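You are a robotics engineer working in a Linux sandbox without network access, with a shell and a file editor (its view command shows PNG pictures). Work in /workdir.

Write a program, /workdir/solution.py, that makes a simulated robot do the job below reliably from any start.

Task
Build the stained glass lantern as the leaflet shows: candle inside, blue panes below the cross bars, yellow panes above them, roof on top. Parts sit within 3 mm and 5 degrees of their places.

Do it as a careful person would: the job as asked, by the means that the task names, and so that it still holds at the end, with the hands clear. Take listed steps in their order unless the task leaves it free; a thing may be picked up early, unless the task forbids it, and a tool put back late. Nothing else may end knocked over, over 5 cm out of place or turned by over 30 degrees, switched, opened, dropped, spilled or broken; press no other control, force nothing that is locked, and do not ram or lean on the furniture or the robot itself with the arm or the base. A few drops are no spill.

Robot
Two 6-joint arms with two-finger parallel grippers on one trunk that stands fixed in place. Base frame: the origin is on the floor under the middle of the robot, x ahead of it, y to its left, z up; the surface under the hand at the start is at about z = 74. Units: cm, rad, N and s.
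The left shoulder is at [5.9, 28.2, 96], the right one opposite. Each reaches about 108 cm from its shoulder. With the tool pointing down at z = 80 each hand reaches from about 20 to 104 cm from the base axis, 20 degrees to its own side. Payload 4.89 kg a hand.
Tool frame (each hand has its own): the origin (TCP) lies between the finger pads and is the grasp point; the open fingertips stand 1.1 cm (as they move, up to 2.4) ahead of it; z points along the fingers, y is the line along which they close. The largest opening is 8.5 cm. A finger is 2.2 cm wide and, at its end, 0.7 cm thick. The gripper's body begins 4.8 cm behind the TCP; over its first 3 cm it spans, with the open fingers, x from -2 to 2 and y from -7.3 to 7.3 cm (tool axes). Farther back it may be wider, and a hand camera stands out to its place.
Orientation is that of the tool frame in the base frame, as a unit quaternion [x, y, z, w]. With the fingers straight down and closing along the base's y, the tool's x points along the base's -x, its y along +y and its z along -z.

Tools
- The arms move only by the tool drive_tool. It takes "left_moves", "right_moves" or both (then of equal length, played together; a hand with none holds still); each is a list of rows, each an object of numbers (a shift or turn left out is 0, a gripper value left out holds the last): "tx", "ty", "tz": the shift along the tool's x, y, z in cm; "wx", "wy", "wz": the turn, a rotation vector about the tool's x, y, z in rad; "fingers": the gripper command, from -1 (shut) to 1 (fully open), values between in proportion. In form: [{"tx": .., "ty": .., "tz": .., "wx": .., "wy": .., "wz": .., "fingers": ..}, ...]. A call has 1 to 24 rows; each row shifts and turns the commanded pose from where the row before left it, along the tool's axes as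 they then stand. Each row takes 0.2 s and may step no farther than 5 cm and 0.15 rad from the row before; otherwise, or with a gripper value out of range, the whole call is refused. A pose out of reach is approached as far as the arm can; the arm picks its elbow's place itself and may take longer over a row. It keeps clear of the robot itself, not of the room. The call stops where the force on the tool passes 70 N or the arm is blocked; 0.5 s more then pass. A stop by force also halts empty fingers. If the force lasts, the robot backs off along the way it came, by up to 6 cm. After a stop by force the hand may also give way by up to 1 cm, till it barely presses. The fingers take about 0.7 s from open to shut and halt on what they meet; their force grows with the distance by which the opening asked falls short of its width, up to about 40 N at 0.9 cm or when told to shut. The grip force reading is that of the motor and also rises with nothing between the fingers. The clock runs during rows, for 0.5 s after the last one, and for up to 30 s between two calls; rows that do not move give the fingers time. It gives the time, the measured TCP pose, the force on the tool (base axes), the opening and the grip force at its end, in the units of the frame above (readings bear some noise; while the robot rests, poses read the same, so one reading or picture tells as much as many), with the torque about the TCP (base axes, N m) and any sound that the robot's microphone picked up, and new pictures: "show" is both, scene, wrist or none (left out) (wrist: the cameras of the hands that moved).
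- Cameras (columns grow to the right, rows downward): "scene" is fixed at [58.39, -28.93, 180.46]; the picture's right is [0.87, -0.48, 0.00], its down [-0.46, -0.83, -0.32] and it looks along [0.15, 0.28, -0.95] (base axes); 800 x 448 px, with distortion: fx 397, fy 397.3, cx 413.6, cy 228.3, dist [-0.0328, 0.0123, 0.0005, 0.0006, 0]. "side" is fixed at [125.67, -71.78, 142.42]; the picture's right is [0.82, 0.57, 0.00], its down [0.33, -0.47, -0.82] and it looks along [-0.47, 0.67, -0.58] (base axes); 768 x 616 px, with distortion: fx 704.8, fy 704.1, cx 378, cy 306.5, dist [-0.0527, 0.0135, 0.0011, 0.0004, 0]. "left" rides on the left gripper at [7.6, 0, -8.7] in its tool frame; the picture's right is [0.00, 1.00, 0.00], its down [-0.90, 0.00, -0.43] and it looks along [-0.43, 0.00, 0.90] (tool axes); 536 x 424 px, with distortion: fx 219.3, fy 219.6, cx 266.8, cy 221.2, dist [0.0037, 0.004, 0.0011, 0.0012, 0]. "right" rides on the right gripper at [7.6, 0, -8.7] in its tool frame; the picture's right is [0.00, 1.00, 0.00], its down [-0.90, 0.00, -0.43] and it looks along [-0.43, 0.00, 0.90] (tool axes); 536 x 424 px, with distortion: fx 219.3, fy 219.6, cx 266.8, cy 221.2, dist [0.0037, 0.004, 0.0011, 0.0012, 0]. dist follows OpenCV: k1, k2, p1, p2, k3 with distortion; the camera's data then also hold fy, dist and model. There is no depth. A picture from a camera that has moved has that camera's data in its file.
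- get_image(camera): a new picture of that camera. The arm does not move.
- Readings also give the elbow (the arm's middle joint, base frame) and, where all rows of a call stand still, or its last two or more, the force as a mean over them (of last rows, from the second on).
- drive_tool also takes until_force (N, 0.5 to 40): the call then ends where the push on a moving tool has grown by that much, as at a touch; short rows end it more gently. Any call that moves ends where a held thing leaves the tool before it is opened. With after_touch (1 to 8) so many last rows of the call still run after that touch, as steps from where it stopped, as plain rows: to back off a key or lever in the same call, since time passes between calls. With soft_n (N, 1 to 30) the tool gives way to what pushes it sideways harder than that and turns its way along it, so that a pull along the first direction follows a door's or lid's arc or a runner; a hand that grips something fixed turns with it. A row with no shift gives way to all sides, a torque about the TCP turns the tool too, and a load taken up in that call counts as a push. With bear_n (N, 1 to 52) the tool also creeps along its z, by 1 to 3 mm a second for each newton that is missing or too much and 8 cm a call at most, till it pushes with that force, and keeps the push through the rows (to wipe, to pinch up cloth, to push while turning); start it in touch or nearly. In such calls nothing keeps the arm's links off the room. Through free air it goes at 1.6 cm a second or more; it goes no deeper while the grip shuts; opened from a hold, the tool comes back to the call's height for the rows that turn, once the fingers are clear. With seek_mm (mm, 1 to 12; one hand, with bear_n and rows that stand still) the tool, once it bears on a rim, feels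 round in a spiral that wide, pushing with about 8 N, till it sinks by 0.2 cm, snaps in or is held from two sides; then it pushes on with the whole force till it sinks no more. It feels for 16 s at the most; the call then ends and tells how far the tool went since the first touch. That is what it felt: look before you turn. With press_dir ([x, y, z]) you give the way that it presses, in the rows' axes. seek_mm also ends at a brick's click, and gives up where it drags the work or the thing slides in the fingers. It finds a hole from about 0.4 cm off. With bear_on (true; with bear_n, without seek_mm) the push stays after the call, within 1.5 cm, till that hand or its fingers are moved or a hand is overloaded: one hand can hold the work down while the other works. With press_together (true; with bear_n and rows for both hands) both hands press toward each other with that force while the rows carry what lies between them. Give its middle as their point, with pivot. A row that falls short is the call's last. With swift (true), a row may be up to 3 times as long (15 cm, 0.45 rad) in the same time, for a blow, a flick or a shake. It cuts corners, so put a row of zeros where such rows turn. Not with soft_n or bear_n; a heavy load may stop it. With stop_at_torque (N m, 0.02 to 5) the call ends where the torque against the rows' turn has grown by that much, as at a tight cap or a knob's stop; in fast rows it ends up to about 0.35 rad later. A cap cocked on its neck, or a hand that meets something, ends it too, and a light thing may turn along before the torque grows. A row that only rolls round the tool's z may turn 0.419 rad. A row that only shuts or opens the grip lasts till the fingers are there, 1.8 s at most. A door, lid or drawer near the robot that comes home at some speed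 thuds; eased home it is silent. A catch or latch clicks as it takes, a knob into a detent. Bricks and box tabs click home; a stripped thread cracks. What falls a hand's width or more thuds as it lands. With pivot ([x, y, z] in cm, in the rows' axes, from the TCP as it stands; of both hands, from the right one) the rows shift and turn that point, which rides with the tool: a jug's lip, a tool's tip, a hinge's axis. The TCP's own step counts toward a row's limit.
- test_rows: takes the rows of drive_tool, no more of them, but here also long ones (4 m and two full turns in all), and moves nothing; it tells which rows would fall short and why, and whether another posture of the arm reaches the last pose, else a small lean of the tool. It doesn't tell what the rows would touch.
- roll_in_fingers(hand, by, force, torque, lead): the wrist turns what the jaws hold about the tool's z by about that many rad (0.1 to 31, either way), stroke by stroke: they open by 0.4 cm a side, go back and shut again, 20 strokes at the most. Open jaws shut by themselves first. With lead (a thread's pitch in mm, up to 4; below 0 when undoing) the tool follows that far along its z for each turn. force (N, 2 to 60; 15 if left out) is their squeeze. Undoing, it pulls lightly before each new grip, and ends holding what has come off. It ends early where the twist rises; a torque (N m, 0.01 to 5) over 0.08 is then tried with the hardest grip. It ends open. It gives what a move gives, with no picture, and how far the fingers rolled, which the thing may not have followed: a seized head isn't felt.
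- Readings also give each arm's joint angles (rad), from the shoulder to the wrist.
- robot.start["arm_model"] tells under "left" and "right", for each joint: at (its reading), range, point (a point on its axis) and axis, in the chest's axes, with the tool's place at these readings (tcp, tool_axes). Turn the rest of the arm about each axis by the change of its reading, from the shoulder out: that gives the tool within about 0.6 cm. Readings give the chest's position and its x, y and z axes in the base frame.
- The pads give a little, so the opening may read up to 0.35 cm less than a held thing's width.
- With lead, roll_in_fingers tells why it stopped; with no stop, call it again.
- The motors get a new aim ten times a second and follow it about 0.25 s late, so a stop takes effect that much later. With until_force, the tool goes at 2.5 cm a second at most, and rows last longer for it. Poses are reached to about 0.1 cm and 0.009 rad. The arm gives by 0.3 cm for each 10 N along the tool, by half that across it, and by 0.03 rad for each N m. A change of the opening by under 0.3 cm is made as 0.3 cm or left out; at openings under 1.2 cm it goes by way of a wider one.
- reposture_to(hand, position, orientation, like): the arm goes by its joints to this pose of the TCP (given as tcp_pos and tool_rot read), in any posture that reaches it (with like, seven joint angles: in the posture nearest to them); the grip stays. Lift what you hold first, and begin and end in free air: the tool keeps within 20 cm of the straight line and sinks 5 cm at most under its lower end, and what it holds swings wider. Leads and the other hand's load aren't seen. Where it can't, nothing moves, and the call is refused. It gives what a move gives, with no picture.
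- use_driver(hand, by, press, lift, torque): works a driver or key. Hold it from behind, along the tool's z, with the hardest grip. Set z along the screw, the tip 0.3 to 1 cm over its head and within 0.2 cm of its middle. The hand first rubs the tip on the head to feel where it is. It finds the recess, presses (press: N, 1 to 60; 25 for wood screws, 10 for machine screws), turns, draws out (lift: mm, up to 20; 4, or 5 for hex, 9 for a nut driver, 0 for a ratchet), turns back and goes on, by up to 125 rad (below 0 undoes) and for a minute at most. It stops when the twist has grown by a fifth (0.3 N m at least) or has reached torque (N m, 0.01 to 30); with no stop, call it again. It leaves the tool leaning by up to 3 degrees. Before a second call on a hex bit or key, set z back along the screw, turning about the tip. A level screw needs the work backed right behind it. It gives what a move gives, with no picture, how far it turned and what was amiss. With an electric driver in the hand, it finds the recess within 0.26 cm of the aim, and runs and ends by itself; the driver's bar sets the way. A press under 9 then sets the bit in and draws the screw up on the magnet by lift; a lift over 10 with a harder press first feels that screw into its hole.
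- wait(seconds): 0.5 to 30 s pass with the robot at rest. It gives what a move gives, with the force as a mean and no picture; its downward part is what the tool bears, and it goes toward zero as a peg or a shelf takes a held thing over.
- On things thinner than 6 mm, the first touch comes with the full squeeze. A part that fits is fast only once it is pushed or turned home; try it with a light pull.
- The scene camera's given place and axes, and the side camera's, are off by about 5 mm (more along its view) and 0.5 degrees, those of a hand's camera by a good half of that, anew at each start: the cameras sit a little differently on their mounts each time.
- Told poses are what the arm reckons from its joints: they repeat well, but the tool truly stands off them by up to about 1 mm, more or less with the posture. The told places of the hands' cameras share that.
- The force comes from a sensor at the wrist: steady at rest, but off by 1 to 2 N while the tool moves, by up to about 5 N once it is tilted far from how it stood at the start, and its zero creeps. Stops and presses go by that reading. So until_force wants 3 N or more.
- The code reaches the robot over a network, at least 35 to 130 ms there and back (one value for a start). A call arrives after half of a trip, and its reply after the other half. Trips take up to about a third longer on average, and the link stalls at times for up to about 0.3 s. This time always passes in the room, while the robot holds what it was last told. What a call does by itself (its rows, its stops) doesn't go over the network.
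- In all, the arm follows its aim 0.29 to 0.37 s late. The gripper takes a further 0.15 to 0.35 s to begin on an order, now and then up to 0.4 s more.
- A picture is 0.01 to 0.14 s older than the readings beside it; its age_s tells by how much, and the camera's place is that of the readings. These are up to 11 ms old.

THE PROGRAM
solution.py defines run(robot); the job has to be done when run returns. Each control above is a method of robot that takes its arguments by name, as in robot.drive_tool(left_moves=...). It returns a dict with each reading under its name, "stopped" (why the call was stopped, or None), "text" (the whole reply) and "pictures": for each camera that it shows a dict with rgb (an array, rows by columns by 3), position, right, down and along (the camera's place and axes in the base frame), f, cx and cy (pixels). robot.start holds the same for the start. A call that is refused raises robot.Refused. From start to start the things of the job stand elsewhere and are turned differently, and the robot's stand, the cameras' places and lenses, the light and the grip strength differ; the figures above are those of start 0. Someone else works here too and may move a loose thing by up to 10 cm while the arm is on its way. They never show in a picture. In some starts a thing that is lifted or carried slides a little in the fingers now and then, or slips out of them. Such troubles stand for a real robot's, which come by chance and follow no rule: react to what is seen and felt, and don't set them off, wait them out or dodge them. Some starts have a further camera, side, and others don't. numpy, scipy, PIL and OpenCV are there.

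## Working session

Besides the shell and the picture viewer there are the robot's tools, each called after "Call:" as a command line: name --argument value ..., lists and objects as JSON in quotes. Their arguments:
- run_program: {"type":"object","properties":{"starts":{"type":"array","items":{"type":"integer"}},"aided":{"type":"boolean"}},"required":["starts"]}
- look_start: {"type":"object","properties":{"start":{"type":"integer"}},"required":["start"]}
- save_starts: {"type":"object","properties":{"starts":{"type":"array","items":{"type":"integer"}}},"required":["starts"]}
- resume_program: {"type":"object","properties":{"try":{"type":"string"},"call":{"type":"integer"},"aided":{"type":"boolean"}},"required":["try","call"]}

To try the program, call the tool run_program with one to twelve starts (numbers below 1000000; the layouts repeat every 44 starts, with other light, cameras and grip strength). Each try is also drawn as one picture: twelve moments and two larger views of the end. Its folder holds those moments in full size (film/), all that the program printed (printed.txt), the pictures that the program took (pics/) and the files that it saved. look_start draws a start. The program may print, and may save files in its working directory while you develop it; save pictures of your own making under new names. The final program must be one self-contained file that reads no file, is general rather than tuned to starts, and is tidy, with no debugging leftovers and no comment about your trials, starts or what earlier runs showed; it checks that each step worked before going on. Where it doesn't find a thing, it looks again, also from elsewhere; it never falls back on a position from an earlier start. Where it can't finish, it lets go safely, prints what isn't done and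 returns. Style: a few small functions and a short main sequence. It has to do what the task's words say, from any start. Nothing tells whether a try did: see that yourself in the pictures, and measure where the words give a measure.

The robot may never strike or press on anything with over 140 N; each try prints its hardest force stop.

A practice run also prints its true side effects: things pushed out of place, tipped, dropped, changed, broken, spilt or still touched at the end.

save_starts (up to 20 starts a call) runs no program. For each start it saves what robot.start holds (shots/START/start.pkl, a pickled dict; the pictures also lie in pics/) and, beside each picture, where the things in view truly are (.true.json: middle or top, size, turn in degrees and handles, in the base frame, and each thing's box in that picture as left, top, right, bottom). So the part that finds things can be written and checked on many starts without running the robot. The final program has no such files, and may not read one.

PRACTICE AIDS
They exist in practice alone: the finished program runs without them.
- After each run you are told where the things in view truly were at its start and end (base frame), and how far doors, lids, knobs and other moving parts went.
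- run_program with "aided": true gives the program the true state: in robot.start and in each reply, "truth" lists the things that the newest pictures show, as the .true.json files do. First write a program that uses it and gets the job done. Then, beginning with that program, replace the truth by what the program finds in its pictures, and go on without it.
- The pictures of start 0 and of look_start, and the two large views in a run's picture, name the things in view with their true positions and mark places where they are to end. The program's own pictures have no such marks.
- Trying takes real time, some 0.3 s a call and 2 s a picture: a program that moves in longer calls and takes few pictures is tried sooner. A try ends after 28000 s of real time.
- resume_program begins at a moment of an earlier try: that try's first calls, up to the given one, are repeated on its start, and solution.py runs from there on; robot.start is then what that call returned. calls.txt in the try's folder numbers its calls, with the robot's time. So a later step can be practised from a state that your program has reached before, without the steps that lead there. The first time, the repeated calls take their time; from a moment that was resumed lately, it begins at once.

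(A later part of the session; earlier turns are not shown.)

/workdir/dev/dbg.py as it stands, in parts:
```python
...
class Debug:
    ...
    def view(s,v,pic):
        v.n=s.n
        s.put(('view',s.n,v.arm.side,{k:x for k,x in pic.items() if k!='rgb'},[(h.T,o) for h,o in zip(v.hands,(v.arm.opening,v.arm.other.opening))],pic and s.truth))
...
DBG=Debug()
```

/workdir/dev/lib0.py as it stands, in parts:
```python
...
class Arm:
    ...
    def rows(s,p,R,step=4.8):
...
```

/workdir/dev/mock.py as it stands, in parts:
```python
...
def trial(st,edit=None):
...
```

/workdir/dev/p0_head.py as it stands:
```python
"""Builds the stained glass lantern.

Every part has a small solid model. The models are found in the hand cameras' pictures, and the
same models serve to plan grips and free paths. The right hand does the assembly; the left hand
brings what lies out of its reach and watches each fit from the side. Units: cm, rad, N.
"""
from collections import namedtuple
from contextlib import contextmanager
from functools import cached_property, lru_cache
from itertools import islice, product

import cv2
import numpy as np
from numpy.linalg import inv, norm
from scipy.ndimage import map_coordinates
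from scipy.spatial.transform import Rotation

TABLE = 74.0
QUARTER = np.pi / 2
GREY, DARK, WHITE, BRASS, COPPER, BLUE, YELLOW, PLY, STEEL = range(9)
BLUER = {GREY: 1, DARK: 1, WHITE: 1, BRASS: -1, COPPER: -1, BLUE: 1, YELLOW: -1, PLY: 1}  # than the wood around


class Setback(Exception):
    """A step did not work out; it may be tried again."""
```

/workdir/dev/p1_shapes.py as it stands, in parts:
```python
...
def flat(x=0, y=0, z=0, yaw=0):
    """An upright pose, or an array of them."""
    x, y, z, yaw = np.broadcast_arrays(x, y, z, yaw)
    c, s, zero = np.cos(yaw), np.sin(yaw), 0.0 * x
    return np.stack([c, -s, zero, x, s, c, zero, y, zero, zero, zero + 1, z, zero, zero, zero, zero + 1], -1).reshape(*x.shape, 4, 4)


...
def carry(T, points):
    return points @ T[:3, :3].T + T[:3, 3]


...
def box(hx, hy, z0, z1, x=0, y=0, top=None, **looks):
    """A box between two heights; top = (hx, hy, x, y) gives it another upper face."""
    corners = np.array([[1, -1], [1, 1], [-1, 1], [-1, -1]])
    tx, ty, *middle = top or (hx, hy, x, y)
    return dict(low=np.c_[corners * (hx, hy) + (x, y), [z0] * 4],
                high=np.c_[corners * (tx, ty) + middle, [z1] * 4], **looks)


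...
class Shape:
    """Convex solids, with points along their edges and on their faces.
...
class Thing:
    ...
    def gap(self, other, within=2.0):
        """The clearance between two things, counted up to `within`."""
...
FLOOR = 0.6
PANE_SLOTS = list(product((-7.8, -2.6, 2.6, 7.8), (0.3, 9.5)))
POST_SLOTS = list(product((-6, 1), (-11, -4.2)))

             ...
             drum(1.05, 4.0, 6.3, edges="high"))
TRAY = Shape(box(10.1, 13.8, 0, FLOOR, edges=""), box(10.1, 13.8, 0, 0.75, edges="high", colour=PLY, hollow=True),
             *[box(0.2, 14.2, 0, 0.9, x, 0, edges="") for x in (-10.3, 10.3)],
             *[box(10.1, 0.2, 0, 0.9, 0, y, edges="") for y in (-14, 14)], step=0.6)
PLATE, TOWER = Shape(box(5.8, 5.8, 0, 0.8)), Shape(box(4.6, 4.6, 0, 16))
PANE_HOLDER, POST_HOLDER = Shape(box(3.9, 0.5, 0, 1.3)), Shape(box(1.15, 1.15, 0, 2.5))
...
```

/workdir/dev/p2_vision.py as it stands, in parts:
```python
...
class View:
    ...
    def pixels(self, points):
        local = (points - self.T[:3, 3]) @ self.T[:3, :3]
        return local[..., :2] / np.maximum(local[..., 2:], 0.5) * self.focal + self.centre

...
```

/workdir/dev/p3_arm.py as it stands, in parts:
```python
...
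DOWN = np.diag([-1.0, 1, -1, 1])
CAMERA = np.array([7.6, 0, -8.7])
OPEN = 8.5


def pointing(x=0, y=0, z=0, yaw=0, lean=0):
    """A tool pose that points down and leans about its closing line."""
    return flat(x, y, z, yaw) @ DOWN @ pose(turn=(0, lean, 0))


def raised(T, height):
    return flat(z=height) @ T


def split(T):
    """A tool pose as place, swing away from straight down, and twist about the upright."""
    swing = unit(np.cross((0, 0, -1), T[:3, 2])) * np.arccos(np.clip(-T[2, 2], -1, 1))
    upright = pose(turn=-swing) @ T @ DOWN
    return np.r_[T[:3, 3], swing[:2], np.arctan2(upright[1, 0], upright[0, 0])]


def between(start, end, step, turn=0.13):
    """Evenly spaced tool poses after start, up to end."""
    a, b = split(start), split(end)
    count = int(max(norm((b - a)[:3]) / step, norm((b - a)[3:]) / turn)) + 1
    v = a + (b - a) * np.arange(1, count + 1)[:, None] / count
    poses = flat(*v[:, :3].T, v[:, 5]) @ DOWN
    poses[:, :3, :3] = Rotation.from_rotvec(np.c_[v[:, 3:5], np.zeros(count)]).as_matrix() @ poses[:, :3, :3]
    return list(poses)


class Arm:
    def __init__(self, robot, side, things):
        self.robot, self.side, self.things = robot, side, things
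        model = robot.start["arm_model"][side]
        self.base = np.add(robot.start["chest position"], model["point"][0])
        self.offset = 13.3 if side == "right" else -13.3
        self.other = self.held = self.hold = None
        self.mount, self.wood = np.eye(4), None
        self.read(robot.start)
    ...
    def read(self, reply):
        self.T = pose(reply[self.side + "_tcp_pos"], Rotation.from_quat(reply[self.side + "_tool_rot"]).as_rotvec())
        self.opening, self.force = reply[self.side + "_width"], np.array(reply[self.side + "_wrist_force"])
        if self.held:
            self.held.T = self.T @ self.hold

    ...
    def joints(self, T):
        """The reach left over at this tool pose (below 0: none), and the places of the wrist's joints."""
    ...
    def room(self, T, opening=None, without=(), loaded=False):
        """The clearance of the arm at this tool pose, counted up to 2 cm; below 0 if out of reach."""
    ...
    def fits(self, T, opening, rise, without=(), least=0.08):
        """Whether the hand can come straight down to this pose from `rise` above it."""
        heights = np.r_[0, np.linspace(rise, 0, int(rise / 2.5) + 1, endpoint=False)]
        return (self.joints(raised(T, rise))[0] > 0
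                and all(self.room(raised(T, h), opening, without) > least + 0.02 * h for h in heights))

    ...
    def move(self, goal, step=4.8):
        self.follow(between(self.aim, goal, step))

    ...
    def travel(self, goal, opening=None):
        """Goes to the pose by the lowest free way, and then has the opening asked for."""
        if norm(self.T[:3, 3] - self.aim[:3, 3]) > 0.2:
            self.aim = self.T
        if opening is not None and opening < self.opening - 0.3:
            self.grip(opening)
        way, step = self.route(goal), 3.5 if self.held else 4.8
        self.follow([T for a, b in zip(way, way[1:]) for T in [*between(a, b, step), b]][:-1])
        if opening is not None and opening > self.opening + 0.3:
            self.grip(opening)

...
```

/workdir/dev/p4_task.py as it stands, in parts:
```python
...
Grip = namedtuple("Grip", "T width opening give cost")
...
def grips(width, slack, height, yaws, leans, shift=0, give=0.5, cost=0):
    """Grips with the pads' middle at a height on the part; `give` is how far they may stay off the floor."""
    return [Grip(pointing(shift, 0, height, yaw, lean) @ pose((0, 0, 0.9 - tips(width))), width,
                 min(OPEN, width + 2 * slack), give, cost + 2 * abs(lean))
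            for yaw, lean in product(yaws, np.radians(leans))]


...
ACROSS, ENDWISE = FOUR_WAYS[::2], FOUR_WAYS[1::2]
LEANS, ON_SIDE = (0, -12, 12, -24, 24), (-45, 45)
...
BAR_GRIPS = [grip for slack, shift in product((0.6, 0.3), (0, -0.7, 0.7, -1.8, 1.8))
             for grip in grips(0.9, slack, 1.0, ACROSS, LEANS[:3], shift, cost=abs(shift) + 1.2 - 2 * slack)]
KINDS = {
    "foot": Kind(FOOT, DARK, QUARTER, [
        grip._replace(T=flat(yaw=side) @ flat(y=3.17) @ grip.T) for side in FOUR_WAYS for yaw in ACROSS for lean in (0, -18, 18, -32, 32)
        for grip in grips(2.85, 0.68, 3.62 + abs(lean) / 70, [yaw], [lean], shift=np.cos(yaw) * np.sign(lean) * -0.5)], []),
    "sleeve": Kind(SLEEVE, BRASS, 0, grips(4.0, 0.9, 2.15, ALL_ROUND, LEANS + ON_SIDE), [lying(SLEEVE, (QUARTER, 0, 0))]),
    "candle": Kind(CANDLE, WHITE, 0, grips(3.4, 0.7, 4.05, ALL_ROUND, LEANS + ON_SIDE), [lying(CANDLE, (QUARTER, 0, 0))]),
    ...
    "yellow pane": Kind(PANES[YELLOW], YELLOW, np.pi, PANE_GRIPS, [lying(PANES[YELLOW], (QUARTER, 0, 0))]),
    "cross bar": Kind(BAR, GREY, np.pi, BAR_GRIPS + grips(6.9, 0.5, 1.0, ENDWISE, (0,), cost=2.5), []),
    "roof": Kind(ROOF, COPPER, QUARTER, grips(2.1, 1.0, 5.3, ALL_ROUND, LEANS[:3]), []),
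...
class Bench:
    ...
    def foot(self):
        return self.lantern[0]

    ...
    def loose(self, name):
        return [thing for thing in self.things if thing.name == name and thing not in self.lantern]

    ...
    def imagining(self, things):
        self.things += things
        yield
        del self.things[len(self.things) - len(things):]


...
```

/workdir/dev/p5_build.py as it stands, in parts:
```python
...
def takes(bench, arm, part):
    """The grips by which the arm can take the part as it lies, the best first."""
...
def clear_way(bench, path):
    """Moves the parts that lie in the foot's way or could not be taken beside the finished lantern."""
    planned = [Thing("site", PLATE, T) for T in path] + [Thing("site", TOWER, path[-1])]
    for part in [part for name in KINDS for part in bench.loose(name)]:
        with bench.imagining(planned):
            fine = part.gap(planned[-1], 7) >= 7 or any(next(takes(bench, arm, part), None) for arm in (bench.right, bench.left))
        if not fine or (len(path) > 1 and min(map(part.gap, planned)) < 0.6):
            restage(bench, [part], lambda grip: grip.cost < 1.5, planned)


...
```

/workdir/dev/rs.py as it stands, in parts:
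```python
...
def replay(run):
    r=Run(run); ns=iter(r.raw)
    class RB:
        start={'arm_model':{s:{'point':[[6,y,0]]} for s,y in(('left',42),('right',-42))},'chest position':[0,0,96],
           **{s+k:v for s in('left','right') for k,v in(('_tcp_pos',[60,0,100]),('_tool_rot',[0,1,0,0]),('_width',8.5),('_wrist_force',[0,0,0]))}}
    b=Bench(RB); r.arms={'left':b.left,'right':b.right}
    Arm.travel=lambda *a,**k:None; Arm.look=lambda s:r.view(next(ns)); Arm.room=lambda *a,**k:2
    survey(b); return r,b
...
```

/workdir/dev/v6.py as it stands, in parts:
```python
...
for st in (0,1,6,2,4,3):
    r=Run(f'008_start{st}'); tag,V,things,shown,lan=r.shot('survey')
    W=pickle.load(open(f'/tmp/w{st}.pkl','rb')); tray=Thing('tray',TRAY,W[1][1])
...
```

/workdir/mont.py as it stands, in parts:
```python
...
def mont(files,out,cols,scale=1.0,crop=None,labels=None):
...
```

View /tmp/a.png

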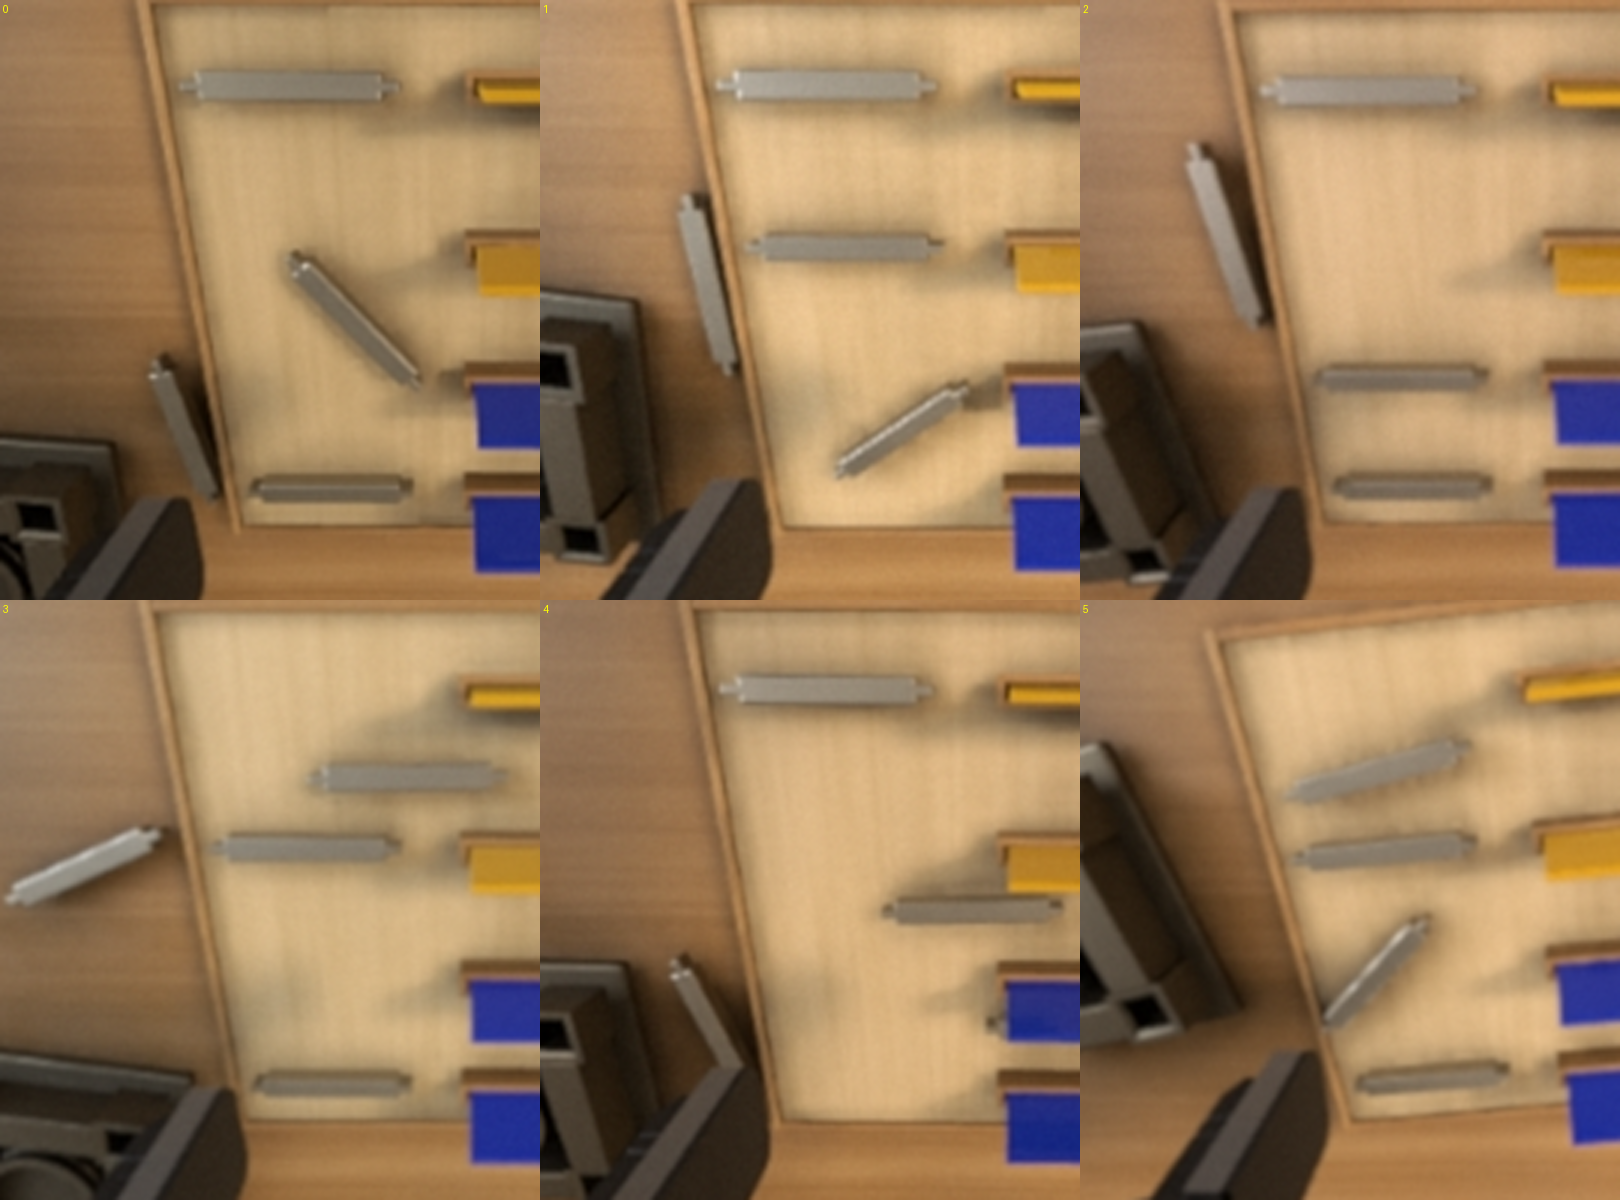

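```bash
cd /workdir/dev; cat > v7.py <<'EOF'
from rs import *
DBG.verbose=False
ims=[]
def ortho(v,T,xs,ys,z):
    x,y=np.meshgrid(xs,ys,indexing='ij'); P=carry(T,np.c_[x.ravel(),y.ravel(),np.full(x.size,z)])
    uv=v.pixels(P).astype(np.float32); return cv2.remap(v.rgb,uv[:,0].reshape(x.shape),uv[:,1].reshape(x.shape),cv2.INTER_CUBIC).clip(0,255).astype(np.uint8)
for st in (1,6):
    r,b=replay(f'008_start{st}')
    p=[t['centre'] for t in r.truth if 'pane' in t['name']]; T=flat(p[0][0]-7.8,p[1][1] if 0 else min(q[1] for q in p),74)
    print(T[:2,3],b.trays[1].T[:2,3],b.trays[0].T[:2,3],[t['centre'] for t in r.truth if 'post' in t['name']][:1])
    for n,(xs,ys) in [(10,(np.arange(-11.5,-7.5,.0125),np.arange(-15.5,-11.5,.0125))),(10,(np.arange(7.5,11.5,.0125),np.arange(-15.5,-11.5,.0125))),(7,(np.arange(-11.5,-7.5,.0125),np.arange(-15.5,-11.5,.0125))),(2,(np.arange(-11.5,-7.5,.0125),np.arange(11.5,15.5,.0125))),(2,(np.arange(7.5,11.5,.0125),np.arange(11.5,15.5,.0125)))]:
        v=r.view(list(r.raw)[n]); im=ortho(v,T,xs,ys,.9).copy()
        for k in range(0,320,40): cv2.line(im,(k,0),(k,8+8*(k%80>0)),(0,0,255)); cv2.line(im,(0,k),(8+8*(k%80>0),k),(0,0,255))
        for k in range(40,320,80):
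            for j in range(40,320,80): cv2.drawMarker(im,(k,j),(0,0,255),cv2.MARKER_CROSS,7)
        ims.append(im); print(carry(inv(T),v.T[:3,3]))
mont(ims,'/tmp/a.png',5,1)
EOF
python v7.py
```

```text
[77.  12.5] [77.103 12.191] [ 76.832 -34.774] [[78.0, -38.5, 82.1]]
[-8.326 -3.935 24.496]
[-8.326 -3.935 24.496]
[ -9.582 -20.392  36.945]
[-9.296  3.454 37.225]
[-9.296  3.454 37.225]
[77.   7.5] [77.05   7.216] [ 76.95  -39.423] [[78.0, -43.5, 82.1]]
[-8.912 -3.992 24.47 ]
[-8.912 -3.992 24.47 ]
[ -9.381 -15.58   37.331]
[-9.851  8.518 37.251]
[-9.851  8.518 37.251]
```

View /tmp/a.png

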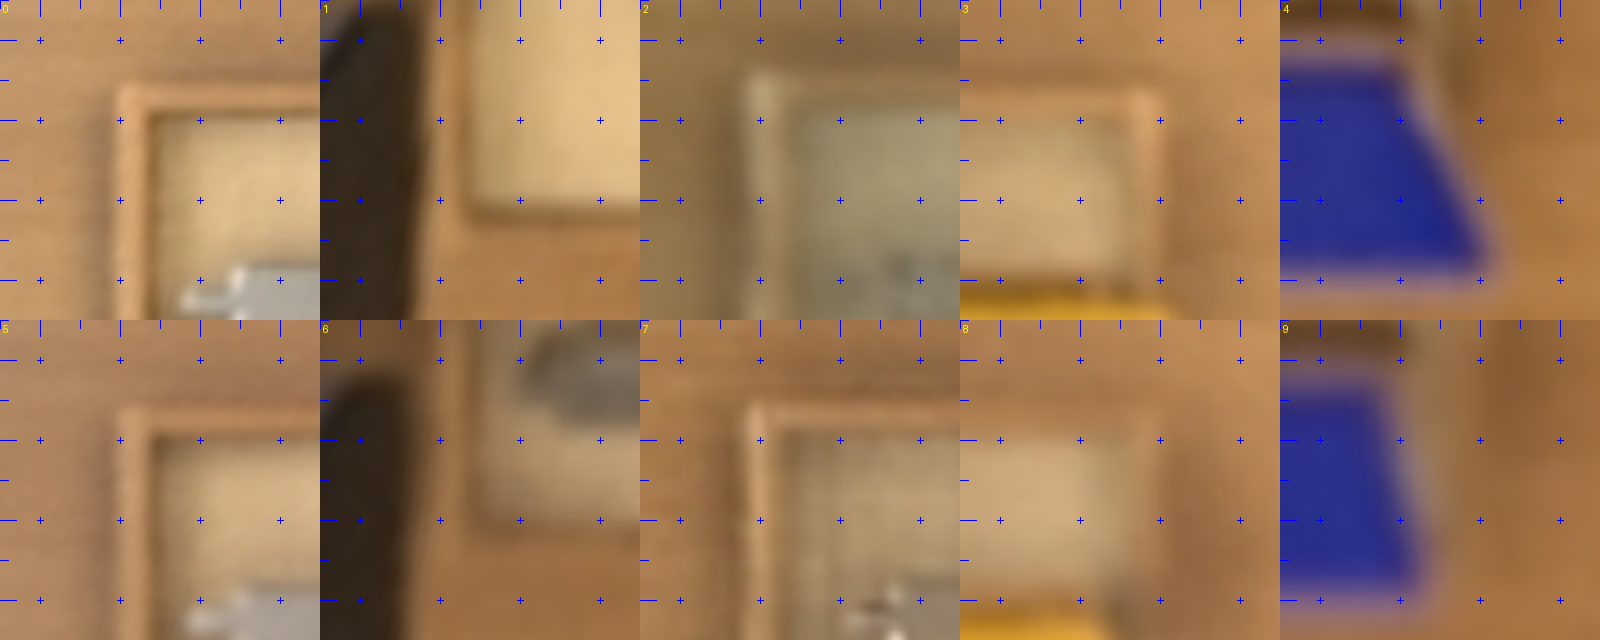

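```bash
cd /workdir/dev; python - <<'EOF'
s=open('p1_shapes.py').read()
old=s[s.index("TRAY = Shape"):s.index("PLATE, TOWER")]
s=s.replace(old,'''TRAY = Shape(box(10.1, 13.6, 0, FLOOR, edges=""), box(10.1, 13.6, 0, 0.75, edges="high", colour=PLY, hollow=True),
             *[box(0.2, 14, 0, 0.95, x, 0, edges="") for x in (-10.3, 10.3)],
             *[box(10.1, 0.2, 0, 0.95, 0, y, edges="") for y in (-13.8, 13.8)], step=0.6)
''').replace("(0.3, 9.5)))","(0, 9.2)))").replace("(-11, -4.2)","(-10.8, -4)")
open('p1_shapes.py','w').write(s)
s=open('p4_task.py').read()
s=s.replace("Grip(pointing(shift, 0, height, yaw, lean) @","Grip(flat(yaw=yaw) @ pointing(shift, 0, height, 0, lean) @").replace("shift=np.cos(yaw) * np.sign(lean) * -0.5","shift=-0.5 * np.sign(lean)")
s=s.replace("""             for grip in grips(0.9, slack, 1.0, ACROSS, LEANS[:3], shift, cost=abs(shift) + 1.2 - 2 * slack)]
""","""             for grip in grips(0.9, slack, 1.0, ACROSS, LEANS[:3], shift, cost=abs(shift) + 1.2 - 2 * slack)]
BAR_GRIPS += [grip for slack, shift in product((0.6, 0.3), (0, -0.5, 0.5, -0.9, 0.9))
              for grip in grips(6.9, slack, 1.0, ENDWISE, LEANS[:3], shift, cost=4 + abs(shift) - 2 * slack)]
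""").replace("BAR_GRIPS + grips(6.9, 0.5, 1.0, ENDWISE, (0,), cost=2.5), []","BAR_GRIPS, []")
open('p4_task.py','w').write(s)
s=open('p5_build.py').read()
s=s.replace("""        with bench.imagining(planned):
            fine = part.gap(planned[-1], 7) >= 7 or any(next(takes(bench, arm, part), None) for arm in (bench.right, bench.left))
        if not fine or (len(path) > 1 and min(map(part.gap, planned)) < 0.6):
""","""        def takeable():
            return any(next(takes(bench, arm, part), None) for arm in (bench.right, bench.left))

        with bench.imagining(planned):
            hemmed_in = part.gap(planned[-1], 7) < 7 and not takeable()
        if (hemmed_in and takeable()) or (len(path) > 1 and min(map(part.gap, planned)) < 0.6):
""")
open('p5_build.py','w').write(s)
EOF
(python rs.py 008_start{0,1,2,3,4,5} & python rs.py 008_start{6,7,8,9,10,11}; wait); timeout 300 python mock.py 0
```

```text
008_start6 {'foot': 0.07, 'sleeve': 0.1, 'candle': 0.17, 'post': 0.06, 'pane': 0.07, 'bar': 0.17} 37
008_start7 {'foot': 0.11, 'sleeve': 0.14, 'candle': 0.17, 'post': 0.5, 'pane': 0.08, 'bar': 0.56} 37
008_start8 {'foot': 0.04, 'sleeve': 0.04, 'candle': 0.06, 'post': 0.26, 'pane': 0.11, 'bar': 0.17} 37
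008_start9 {'foot': 0.07, 'sleeve': 0.18, 'candle': 0.19, 'post': 0.09, 'pane': 0.19, 'bar': 0.21} 37
008_start10 {'foot': 0.15, 'sleeve': 0.19, 'candle': 0.2, 'post': 0.26, 'pane': 0.1, 'bar': 0.16} 37
008_start11 {'foot': 0.13, 'sleeve': 0.07, 'candle': 0.12, 'post': 0.12, 'pane': 0.06, 'bar': 0.91} 37
008_start0 {'foot': 0.17, 'sleeve': 0.27, 'candle': 0.25, 'post': 0.31, 'pane': 0.05, 'bar': 0.18} 37
008_start1 {'foot': 0.07, 'sleeve': 0.08, 'candle': 0.15, 'post': 0.23, 'pane': 0.16, 'bar': 0.07} 37
008_start2 {'foot': 0.08, 'sleeve': 0.07, 'candle': 0.08, 'post': 0.15, 'pane': 0.07, 'bar': 1.4} 37
008_start3 {'foot': 0.15, 'sleeve': 0.13, 'candle': 0.11, 'post': 0.55, 'pane': 0.11, 'bar': 0.4} 37
008_start4 {'foot': 0.07, 'sleeve': 0.13, 'candle': 0.11, 'post': 0.42, 'pane': 0.04, 'bar': 0.27} 37
008_start5 {'foot': 0.09, 'sleeve': 0.12, 'candle': 0.14, 'post': 0.16, 'pane': 0.1, 'bar': 0.13} 37
 drag [ 88.28 -12.42  75.6 ] to [ 81.28 -12.42  74.  ] turn [-0.] right 9
install sleeve [ 70.57 -24.24  76.  ] to [0.  0.  2.6]
install candle [ 71.88 -34.02  77.8 ] to [0. 0. 3.]
install post [ 71.99 -45.17  82.1 ] to [-3.8 -3.8  0.7]
install post [ 71.99 -38.37  82.1 ] to [ 3.8 -3.8  0.7]
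install post [ 78.99 -45.17  82.1 ] to [-3.8  3.8  0.7]
install post [ 78.99 -38.37  82.1 ] to [3.8 3.8 0.7]
install blue pane [79.58 12.48 77.3 ] to [ 0.   -3.8   3.14]
 restage blue pane [84.78 12.46 77.3 ] by right to [79.98  4.13 74.6 ] [0.785]
install blue pane [79.98  4.13 77.3 ] to [-3.8   0.    3.14]
 restage blue pane [79.62 21.68 77.3 ] by right to [79.98  4.13 74.6 ] [0.785]
install blue pane [79.98  4.13 77.3 ] to [3.8  0.   3.14]
 restage blue pane [84.82 21.66 77.3 ] by left to [79.98  4.13 74.6 ] [0.785]
install blue pane [79.98  4.13 77.3 ] to [0.   3.8  3.14]
install cross bar [69.07  3.03 75.1 ] to [ 0.   -3.8   8.54]
install cross bar [77.19  4.64 75.1 ] to [-3.8   0.    8.54]
install cross bar [84.73  3.02 75.1 ] to [3.8  0.   8.54]
0 SETBACK the right hand finds no free way @install pick grasp travel route 13 sim 508 calls 218 cpu 10
```

```bash
cd /workdir/dev; cat > m5.py <<'EOF'
from mock import *
DBG.verbose=False
route=Arm.route
def r2(s,goal):
    try: return route(s,goal)
    except Setback:
        print(s.side,'start',split(s.aim),s.room(s.aim,loaded=True),'goal',split(goal),s.room(goal,loaded=True),s.opening,s.held and s.held.name,'other',split(s.other.T))
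        for T in (s.aim,goal): print([round(s.room(raised(T,h),loaded=True),2) for h in range(0,26,2)],[round(s.joints(raised(T,h))[0],1) for h in range(0,26,4)])
        raise
Arm.route=r2
for st in sys.argv[1:]: trial(st)
EOF
(python m5.py 0 1 2 3 4 5 & python m5.py 6 7 8 9 10 11; wait) | sed 's/np.float..//g'
```

```text
right start [ 87.677 -16.854  94.9    -0.     -0.     -1.461] 2.0 goal [79.693 -1.972 79.5    0.     0.     1.568] 0.9899885733004041 1.9 None other [ 55.066  25.525 100.     -0.      0.      0.   ]
[2.0, 2.0, 2.0, 2.0, 2.0, -9, -9, -9, -9, -9, -9, -9, -9] [(3.4), (2.1), (0.6), (-1.0), (-2.8), (-4.7), (-6.8)]
[(0.99), (0.99), 2.0, 2.0, (2.0), (2.0), (2.0), (2.0), (2.0), (2.0), (2.0), (2.0), (2.0)] [(8.1), (7.6), (6.8), (5.9), (4.7), (3.4), (1.9)]
6 SETBACK the right hand finds no free way @install pick grasp travel r2 route 12 sim 464 calls 196 cpu 9
right start [ 88.04  -42.031  83.237   0.      0.     -0.367] 0.977237021912712 goal [ 82.198 -16.467  86.337  -0.      0.      0.157] 1.5000000000000115 3.4 candle other [ 60.336  24.71  100.     -0.      0.     -0.   ]
[(0.98), (1.0), (1.26), (1.75), 2.0, 2.0, 2.0, 2.0, 2.0, 2.0, 2.0, 2.0, 2.0] [(9.4), (8.7), (7.7), (6.6), (5.2), (3.7), (2.0)]
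[(1.5), 2.0, 2.0, 2.0, 2.0, 2.0, 2.0, 2.0, 2.0, 2.0, 2.0, 2.0, 2.0] [(10.5), (9.6), (8.5), (7.1), (5.6), (3.9), (2.0)]
7 SETBACK the right hand finds no free way @install insert travel r2 route 2 sim 54 calls 28 cpu 2
right start [ 80.977 -16.205  94.9     0.      0.     -0.079] 2.0 goal [84.727  3.02  79.5    0.    -0.     1.561] 1.0569783488343056 1.9 None other [ 54.976  30.497 100.     -0.      0.      0.   ]
[2.0, 2.0, 2.0, 2.0, 2.0, 2.0, 2.0, 2.0, 2.0, 2.0, 2.0, -9, -9] [(9.3), (7.9), (6.4), (4.6), (2.7), (0.7), (-1.6)]
[(1.06), (1.06), 2.0, 2.0, 2.0, -9, -9, -9, -9, -9, -9, -9, -9] [(1.2), (0.7), (0.1), (-0.8), (-1.9), (-3.1), (-4.5)]
0 SETBACK the right hand finds no free way @install pick grasp travel r2 route 13 sim 508 calls 218 cpu 10
right start [ 82.158 -40.861  83.237   0.      0.      0.219] 0.7693445381691648 goal [ 81.633 -11.73   86.337  -0.     -0.      0.137] 1.4999999999999973 3.4 candle other [ 55.11  30.51 100.    -0.     0.    -0.  ]
[(0.77), (0.77), (0.83), (1.4), (1.73), (1.73), (1.93), 2.0, 2.0, 2.0, 2.0, 2.0, 2.0] [(15.3), (14.5), (13.5), (12.2), (10.7), (9.1), (7.3)]
[(1.5), 2.0, 2.0, 2.0, 2.0, 2.0, 2.0, 2.0, 2.0, 2.0, 2.0, 2.0, 2.0] [(9.4), (8.5), (7.4), (6.1), (4.6), (2.9), (1.1)]
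1 SETBACK the right hand finds no free way @install insert travel r2 route 2 sim 40 calls 20 cpu 1
8 SETBACK no hand can take a blue pane @install restage 10 sim 342 calls 148 cpu 5
right start [ 71.405 -38.57   83.237   0.      0.      0.62 ] 0.18476864946869453 goal [ 82.136 -16.821  86.337   0.     -0.     -0.001] 1.5000000000000115 3.4 candle other [ 55.923  25.134 100.     -0.      0.      0.   ]
[(0.18), (0.18), (0.18), (0.94), (1.13), (1.35), 2.0, 2.0, 2.0, 2.0, 2.0, 2.0, 2.0] [(26.0), (25.0), (23.8), (22.3), (20.6), (18.7), (16.6)]
[(1.5), 2.0, 2.0, 2.0, 2.0, 2.0, 2.0, 2.0, 2.0, 2.0, 2.0, 2.0, 2.0] [(10.7), (9.8), (8.6), (7.3), (5.8), (4.1), (2.2)]
9 SETBACK the right hand finds no free way @install insert travel r2 route 2 sim 51 calls 28 cpu 2
left start [90.154 11.316 83.6    0.    -0.     1.506] 1.8999999990863075 goal [81.74  -5.071 81.8    0.     0.    -0.   ] 1.082726998533002 0.3 blue pane other [ 59.74  -38.571 100.      0.     -0.     -0.   ]
[(1.9), 2.0, 2.0, 2.0, 2.0, -9, -9, -9, -9, -9, -9, -9, -9] [(1.8), (1.1), (0.3), (-0.8), (-2.1), (-3.5), (-5.1)]
[(1.08), (1.08), (1.09), (1.09), (1.85), (2.0), (2.0), -9, -9, -9, -9, -9, -9] [(2.5), (1.9), (1.1), (0.1), (-1.1), (-2.4), (-4.0)]
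10 SETBACK the left hand finds no free way @install restage set_down travel r2 route 8 sim 281 calls 125 cpu 5
2 ok 20 sim 738 calls 310 cpu 12
right start [ 78.565 -15.661  83.273   0.      0.      0.251] 1.7933333057432135 goal [ 82.665 -44.607  84.787  -0.     -0.      0.203] 1.0635334843532271 5.0 None other [ 55.132  25.886 100.     -0.      0.     -0.   ]
[(1.79), 2.0, 2.0, 2.0, 2.0, 2.0, 2.0, 2.0, 2.0, 2.0, 2.0, 2.0, 2.0] [(14.3), (13.5), (12.4), (11.2), (9.8), (8.1), (6.3)]
[(1.06), (1.06), (1.51), 2.0, 2.0, 2.0, 2.0, 2.0, 2.0, 2.0, 2.0, 2.0, 2.0] [(14.5), (13.6), (12.5), (11.2), (9.6), (7.9), (6.0)]
3 SETBACK the right hand finds no free way @install pick grasp travel r2 route 2 sim 30 calls 15 cpu 1
11 SETBACK no hand can take a blue pane @install restage 10 sim 353 calls 151 cpu 5
right start [ 57.674 -48.199 100.      0.      0.      0.   ] 2.0 goal [ 82.919 -14.105  78.158  -0.     -0.     -1.278] 0.21371991583907857 1.9 None other [ 55.013  20.526 100.     -0.      0.      0.   ]
[2.0, 2.0, 2.0, 2.0, 2.0, 2.0, 2.0, 2.0, 2.0, 2.0, 2.0, 2.0, 2.0] [(32.1), (29.7), (27.1), (24.4), (21.5), (18.5), (15.3)]
[(0.21), (0.21), (0.8), (0.8), (0.8), (0.8), (1.69), (1.89), 2.0, 2.0, 2.0, 2.0, 2.0] [(10.3), (9.8), (9.1), (8.2), (7.1), (5.8), (4.3)]
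4 SETBACK the right hand finds no free way @install restage pick grasp travel r2 route 13 sim 448 calls 186 cpu 9
right start [79.2   -1.875 94.9   -0.    -0.     0.21 ] 2.0 goal [84.811  8.416 79.676  0.209 -0.    -1.571] 0.9787845075440057 1.9 None other [ 55.048  35.487 100.      0.      0.      0.   ]
[2.0, 2.0, 2.0, 2.0, 2.0, 2.0, 2.0, -9, -9, -9, -9, -9, -9] [(5.3), (4.0), (2.5), (0.8), (-1.0), (-3.0), (-5.1)]
[(0.98), (1.34), (1.45), 2.0, -9, -9, -9, -9, -9, -9, -9, -9, -9] [(1.0), (0.6), (-0.0), (-0.8), (-1.8), (-3.0), (-4.3)]
5 SETBACK the right hand finds no free way @install pick grasp travel r2 route 14 sim 592 calls 246 cpu 12
```

```bash
cd /workdir/dev; python - <<'EOF'
s=open('p3_arm.py').read()
old=s[s.index("        way, step = self.route(goal)"):]
new='''        for T in self.route(goal):
            self.move(T, 3.5 if self.held else 4.8)
        if opening is not None and opening > self.opening + 0.3:
            self.grip(opening)

    def route(self, goal):
        """The corners of a short free way, picked from poses straight above both ends and scattered between them."""
        ends = [(T, min(MARGIN, self.room(T, loaded=True)) - 0.2) for T in (self.aim, goal)]

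        def free(T):
            wanted = min(MARGIN, *[least + 0.12 * norm((T - end)[:3, 3]) for end, least in ends])
            return self.room(T, loaded=True) > max(wanted, -0.4)

        def passable(a, b):
            poses = between(a, b, 1.3, 0.12)
            return all(map(free, poses[3::4] + poses[1::4] + poses[::2]))

        if passable(self.aim, goal):
            return [goal]
        first, last = ([end, *takewhile(lambda T: self.room(T, loaded=True) > least, between(end, raised(end, 24), 2))] for end, least in ends)
        a, b, random = split(self.aim), split(goal), np.random.default_rng(0)
        scattered = a + (b - a) * random.uniform(-0.3, 1.3, (240, 1)).clip(0, 1) + random.normal((-3, 0, 5, 0, 0, 0), (8, 8, 6, 0.1, 0.1, 0.3), (240, 6))
        nodes = first + last + list(filter(free, joined(scattered)))
        places = np.array([split(T) for T in nodes]) * (1, 1, 1.3, 12, 12, 6)
        cost, sure = norm(places[:, None] - places, axis=2) + 5, np.zeros((len(nodes),) * 2, bool)
        start, end = len(first), 0
        sure[:start, :start] = sure[start:start + len(last), start:start + len(last)] = True
        for _ in range(2500):
            following, way = dijkstra(cost, indices=start, return_predecessors=True)[1], [end]
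            while following[way[-1]] >= 0:
                way.append(following[way[-1]])
            for i, j in zip(way, way[1:]):
                if not sure[i, j] and not passable(nodes[i], nodes[j]):
                    cost[i, j] = cost[j, i] = 0
                    break
                sure[i, j] = sure[j, i] = True
            else:
                if way[-1] == start:
                    return [nodes[i] for i in way[1:]]
                break
        raise Setback(f"the {self.side} hand finds no free way")
'''
new=new.replace("""        start, end = len(first), 0
        sure[:start, :start] = sure[start:start + len(last), start:start + len(last)] = True
""","""        end = len(first)
        sure[:end, :end] = sure[end:end + len(last), end:end + len(last)] = True
""").replace("indices=start, return_predecessors=True)[1], [end]","indices=end, return_predecessors=True)[1], [0]").replace("way[-1] == start","way[-1] == end")
s=s.replace(old,new)
old=s[s.index("def between"):s.index("class Arm")]
new='''def joined(rows):
    """The tool poses that split into these rows."""
    poses = flat(*rows[:, :3].T, rows[:, 5]) @ DOWN
    poses[:, :3, :3] = Rotation.from_rotvec(rows[:, [3, 4, 4]] * (1, 1, 0)).as_matrix() @ poses[:, :3, :3]
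    return list(poses)


def between(start, end, step, turn=0.13):
    """Evenly spaced tool poses after start, up to end."""
    a, b = split(start), split(end)
    count = int(max(norm((b - a)[:3]) / step, norm((b - a)[3:]) / turn)) + 1
    return joined(a + (b - a) * np.arange(1, count + 1)[:, None] / count)


'''
s=s.replace(old,new).replace("OPEN = 8.5\n","OPEN = 8.5\nMARGIN = 1.3\n")
open('p3_arm.py','w').write(s)
s=open('p0_head.py').read()
s=s.replace("islice, product","islice, product, takewhile").replace("from scipy.spatial","from scipy.sparse.csgraph import dijkstra\nfrom scipy.spatial")
open('p0_head.py','w').write(s)
EOF
(python m5.py 0 1 2 3 4 5 & python m5.py 6 7 8 9 10 11; wait) | sed 's/np.float..//g'
```

```text
6 ok 20 sim 773 calls 359 cpu 35
0 ok 20 sim 771 calls 369 cpu 39
7 SETBACK no hand can take a blue pane @install restage 10 sim 379 calls 184 cpu 18
8 SETBACK no hand can take a blue pane @install restage 10 sim 341 calls 165 cpu 17
1 ok 20 sim 763 calls 363 cpu 41
9 ok 20 sim 761 calls 364 cpu 38
2 ok 20 sim 730 calls 341 cpu 32
right start [ 81.736 -10.011  94.9     0.      0.     -0.009] 2.0 goal [89.508  2.289 79.676  0.209 -0.015  1.5  ] 0.6645669185610037 1.9 None other [ 60.371  29.822 100.     -0.      0.      0.   ]
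[2.0, 2.0, 2.0, 2.0, 2.0, 2.0, 2.0, 2.0, 2.0, -9, -9, -9, -9] [(6.5), (5.2), (3.7), (2.0), (0.1), (-1.9), (-4.0)]
[(0.66), -9, -9, -9, -9, -9, -9, -9, -9, -9, -9, -9, -9] [(0.0), (-0.4), (-1.0), (-1.8), (-2.8), (-4.0), (-5.3)]
10 SETBACK the right hand finds no free way @install pick grasp travel r2 route 14 sim 568 calls 276 cpu 38
3 ok 20 sim 745 calls 350 cpu 34
11 SETBACK no hand can take a blue pane @install restage 10 sim 350 calls 167 cpu 16
4 ok 20 sim 735 calls 344 cpu 37
5 ok 20 sim 807 calls 372 cpu 33
```

```bash
cd /workdir/dev; sed -i 's/return (self.joints(raised(T, rise))\[0\] > 0$/return (self.joints(raised(T, rise))[0] > 10 * least/' p3_arm.py; cat > m6.py <<'EOF'
from mock import *
DBG.verbose=False
for st in sys.argv[1:]:
    b=trial(st)
    for p in b.loose('blue pane'):
        print(p.middle,'foot',b.foot.middle)
        for arm in(b.right,b.left):
            out=[]
            for g in KINDS[p.name].grips[:16]:
                T=p.T@g.T; out.append((round(split(T)[5],1),round(float(split(T)[3]),1),round(float(arm.joints(raised(T,3.5))[0]),1),round(float(arm.room(T,g.opening,[p])),1)))
            print(arm.side,len(list(takes(b,arm,p))),[o for o in out if o[2]>-1.5 and o[2]!=-1])
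EOF
python m6.py 7 8 11 | sed 's/np.float..//g'
```

```text
7 SETBACK no hand can take a blue pane @install restage 10 sim 402 calls 197 cpu 17
[90.219 15.839 77.3  ] foot [ 82.198 -16.467  75.6  ]
right 0 []
left 0 [((1.6), 0.0, 3.2, -1.4), ((1.6), 0.2, 1.5, 0.1), ((1.6), -0.2, 4.7, -0.6), ((-1.6), 0.0, 3.2, -1.4), ((-1.6), -0.2, 4.7, -0.6), ((-1.6), 0.2, 1.5, 0.1), ((1.6), 0.0, 3.1, -1.4), ((1.6), 0.2, 1.4, 0.1), ((1.6), -0.2, 4.6, -0.6), ((1.6), 0.4, -0.4, 1.8), ((1.6), -0.4, 5.9, -0.6), ((-1.6), 0.0, 3.1, -1.4), ((-1.6), -0.2, 4.6, -0.6), ((-1.6), 0.2, 1.4, 0.1), ((-1.6), -0.4, 5.9, -0.6), ((-1.6), 0.4, -0.4, 1.8)]
8 SETBACK no hand can take a blue pane @install restage 10 sim 392 calls 191 cpu 17
[89.764  6.802 77.3  ] foot [ 85.126 -24.733  75.6  ]
right 0 [((1.6), 0.4, -0.5, -9.0), ((-1.6), 0.4, -0.5, -9.0)]
left 0 [((1.6), 0.0, 0.5, -2.9), ((1.6), -0.2, 2.6, -2.0), ((-1.6), 0.0, 0.5, -2.9), ((-1.6), -0.2, 2.6, -2.0), ((1.6), 0.0, 0.4, -2.9), ((1.6), -0.2, 2.5, -2.0), ((1.6), -0.4, 4.3, -1.2), ((-1.6), 0.0, 0.4, -2.9), ((-1.6), -0.2, 2.5, -2.0), ((-1.6), -0.4, 4.3, -1.2)]
11 SETBACK no hand can take a blue pane @install restage 10 sim 350 calls 168 cpu 15
[88.625  7.15  77.3  ] foot [ 85.219 -26.536  75.6  ]
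right 0 [((1.7), 0.4, -0.5, -9.0), ((-1.5), 0.4, -0.5, -9.0)]
left 0 [((1.7), 0.0, 1.7, -2.1), ((1.7), -0.2, 4.2, -0.8), ((-1.5), 0.0, 1.7, -2.1), ((-1.5), -0.2, 4.2, -0.8), ((1.7), 0.0, 1.6, -2.1), ((1.7), 0.2, -1.1, -9.0), ((1.7), -0.2, 4.2, -0.8), ((1.7), -0.4, 6.4, -1.5), ((-1.5), 0.0, 1.6, -2.1), ((-1.5), -0.2, 4.2, -0.8), ((-1.5), 0.2, -1.1, -9.0), ((-1.5), -0.4, 6.4, -1.5)]
```

```bash
cd /workdir/dev; python - <<'EOF'
from off import *
fs=[]
for st in (7,8,11,10,3,5):
    f=glob.glob(f'/workdir/runs/008_start{st}/pics/000_side.png') or glob.glob(f'/workdir/runs/008_start{st}/pics/000_scene.png'); fs.append(np.array(Image.open(f[0]).convert('RGB')))
mont(fs,'/tmp/a.png',3,.85)
EOF
```

```text
(no output)
```

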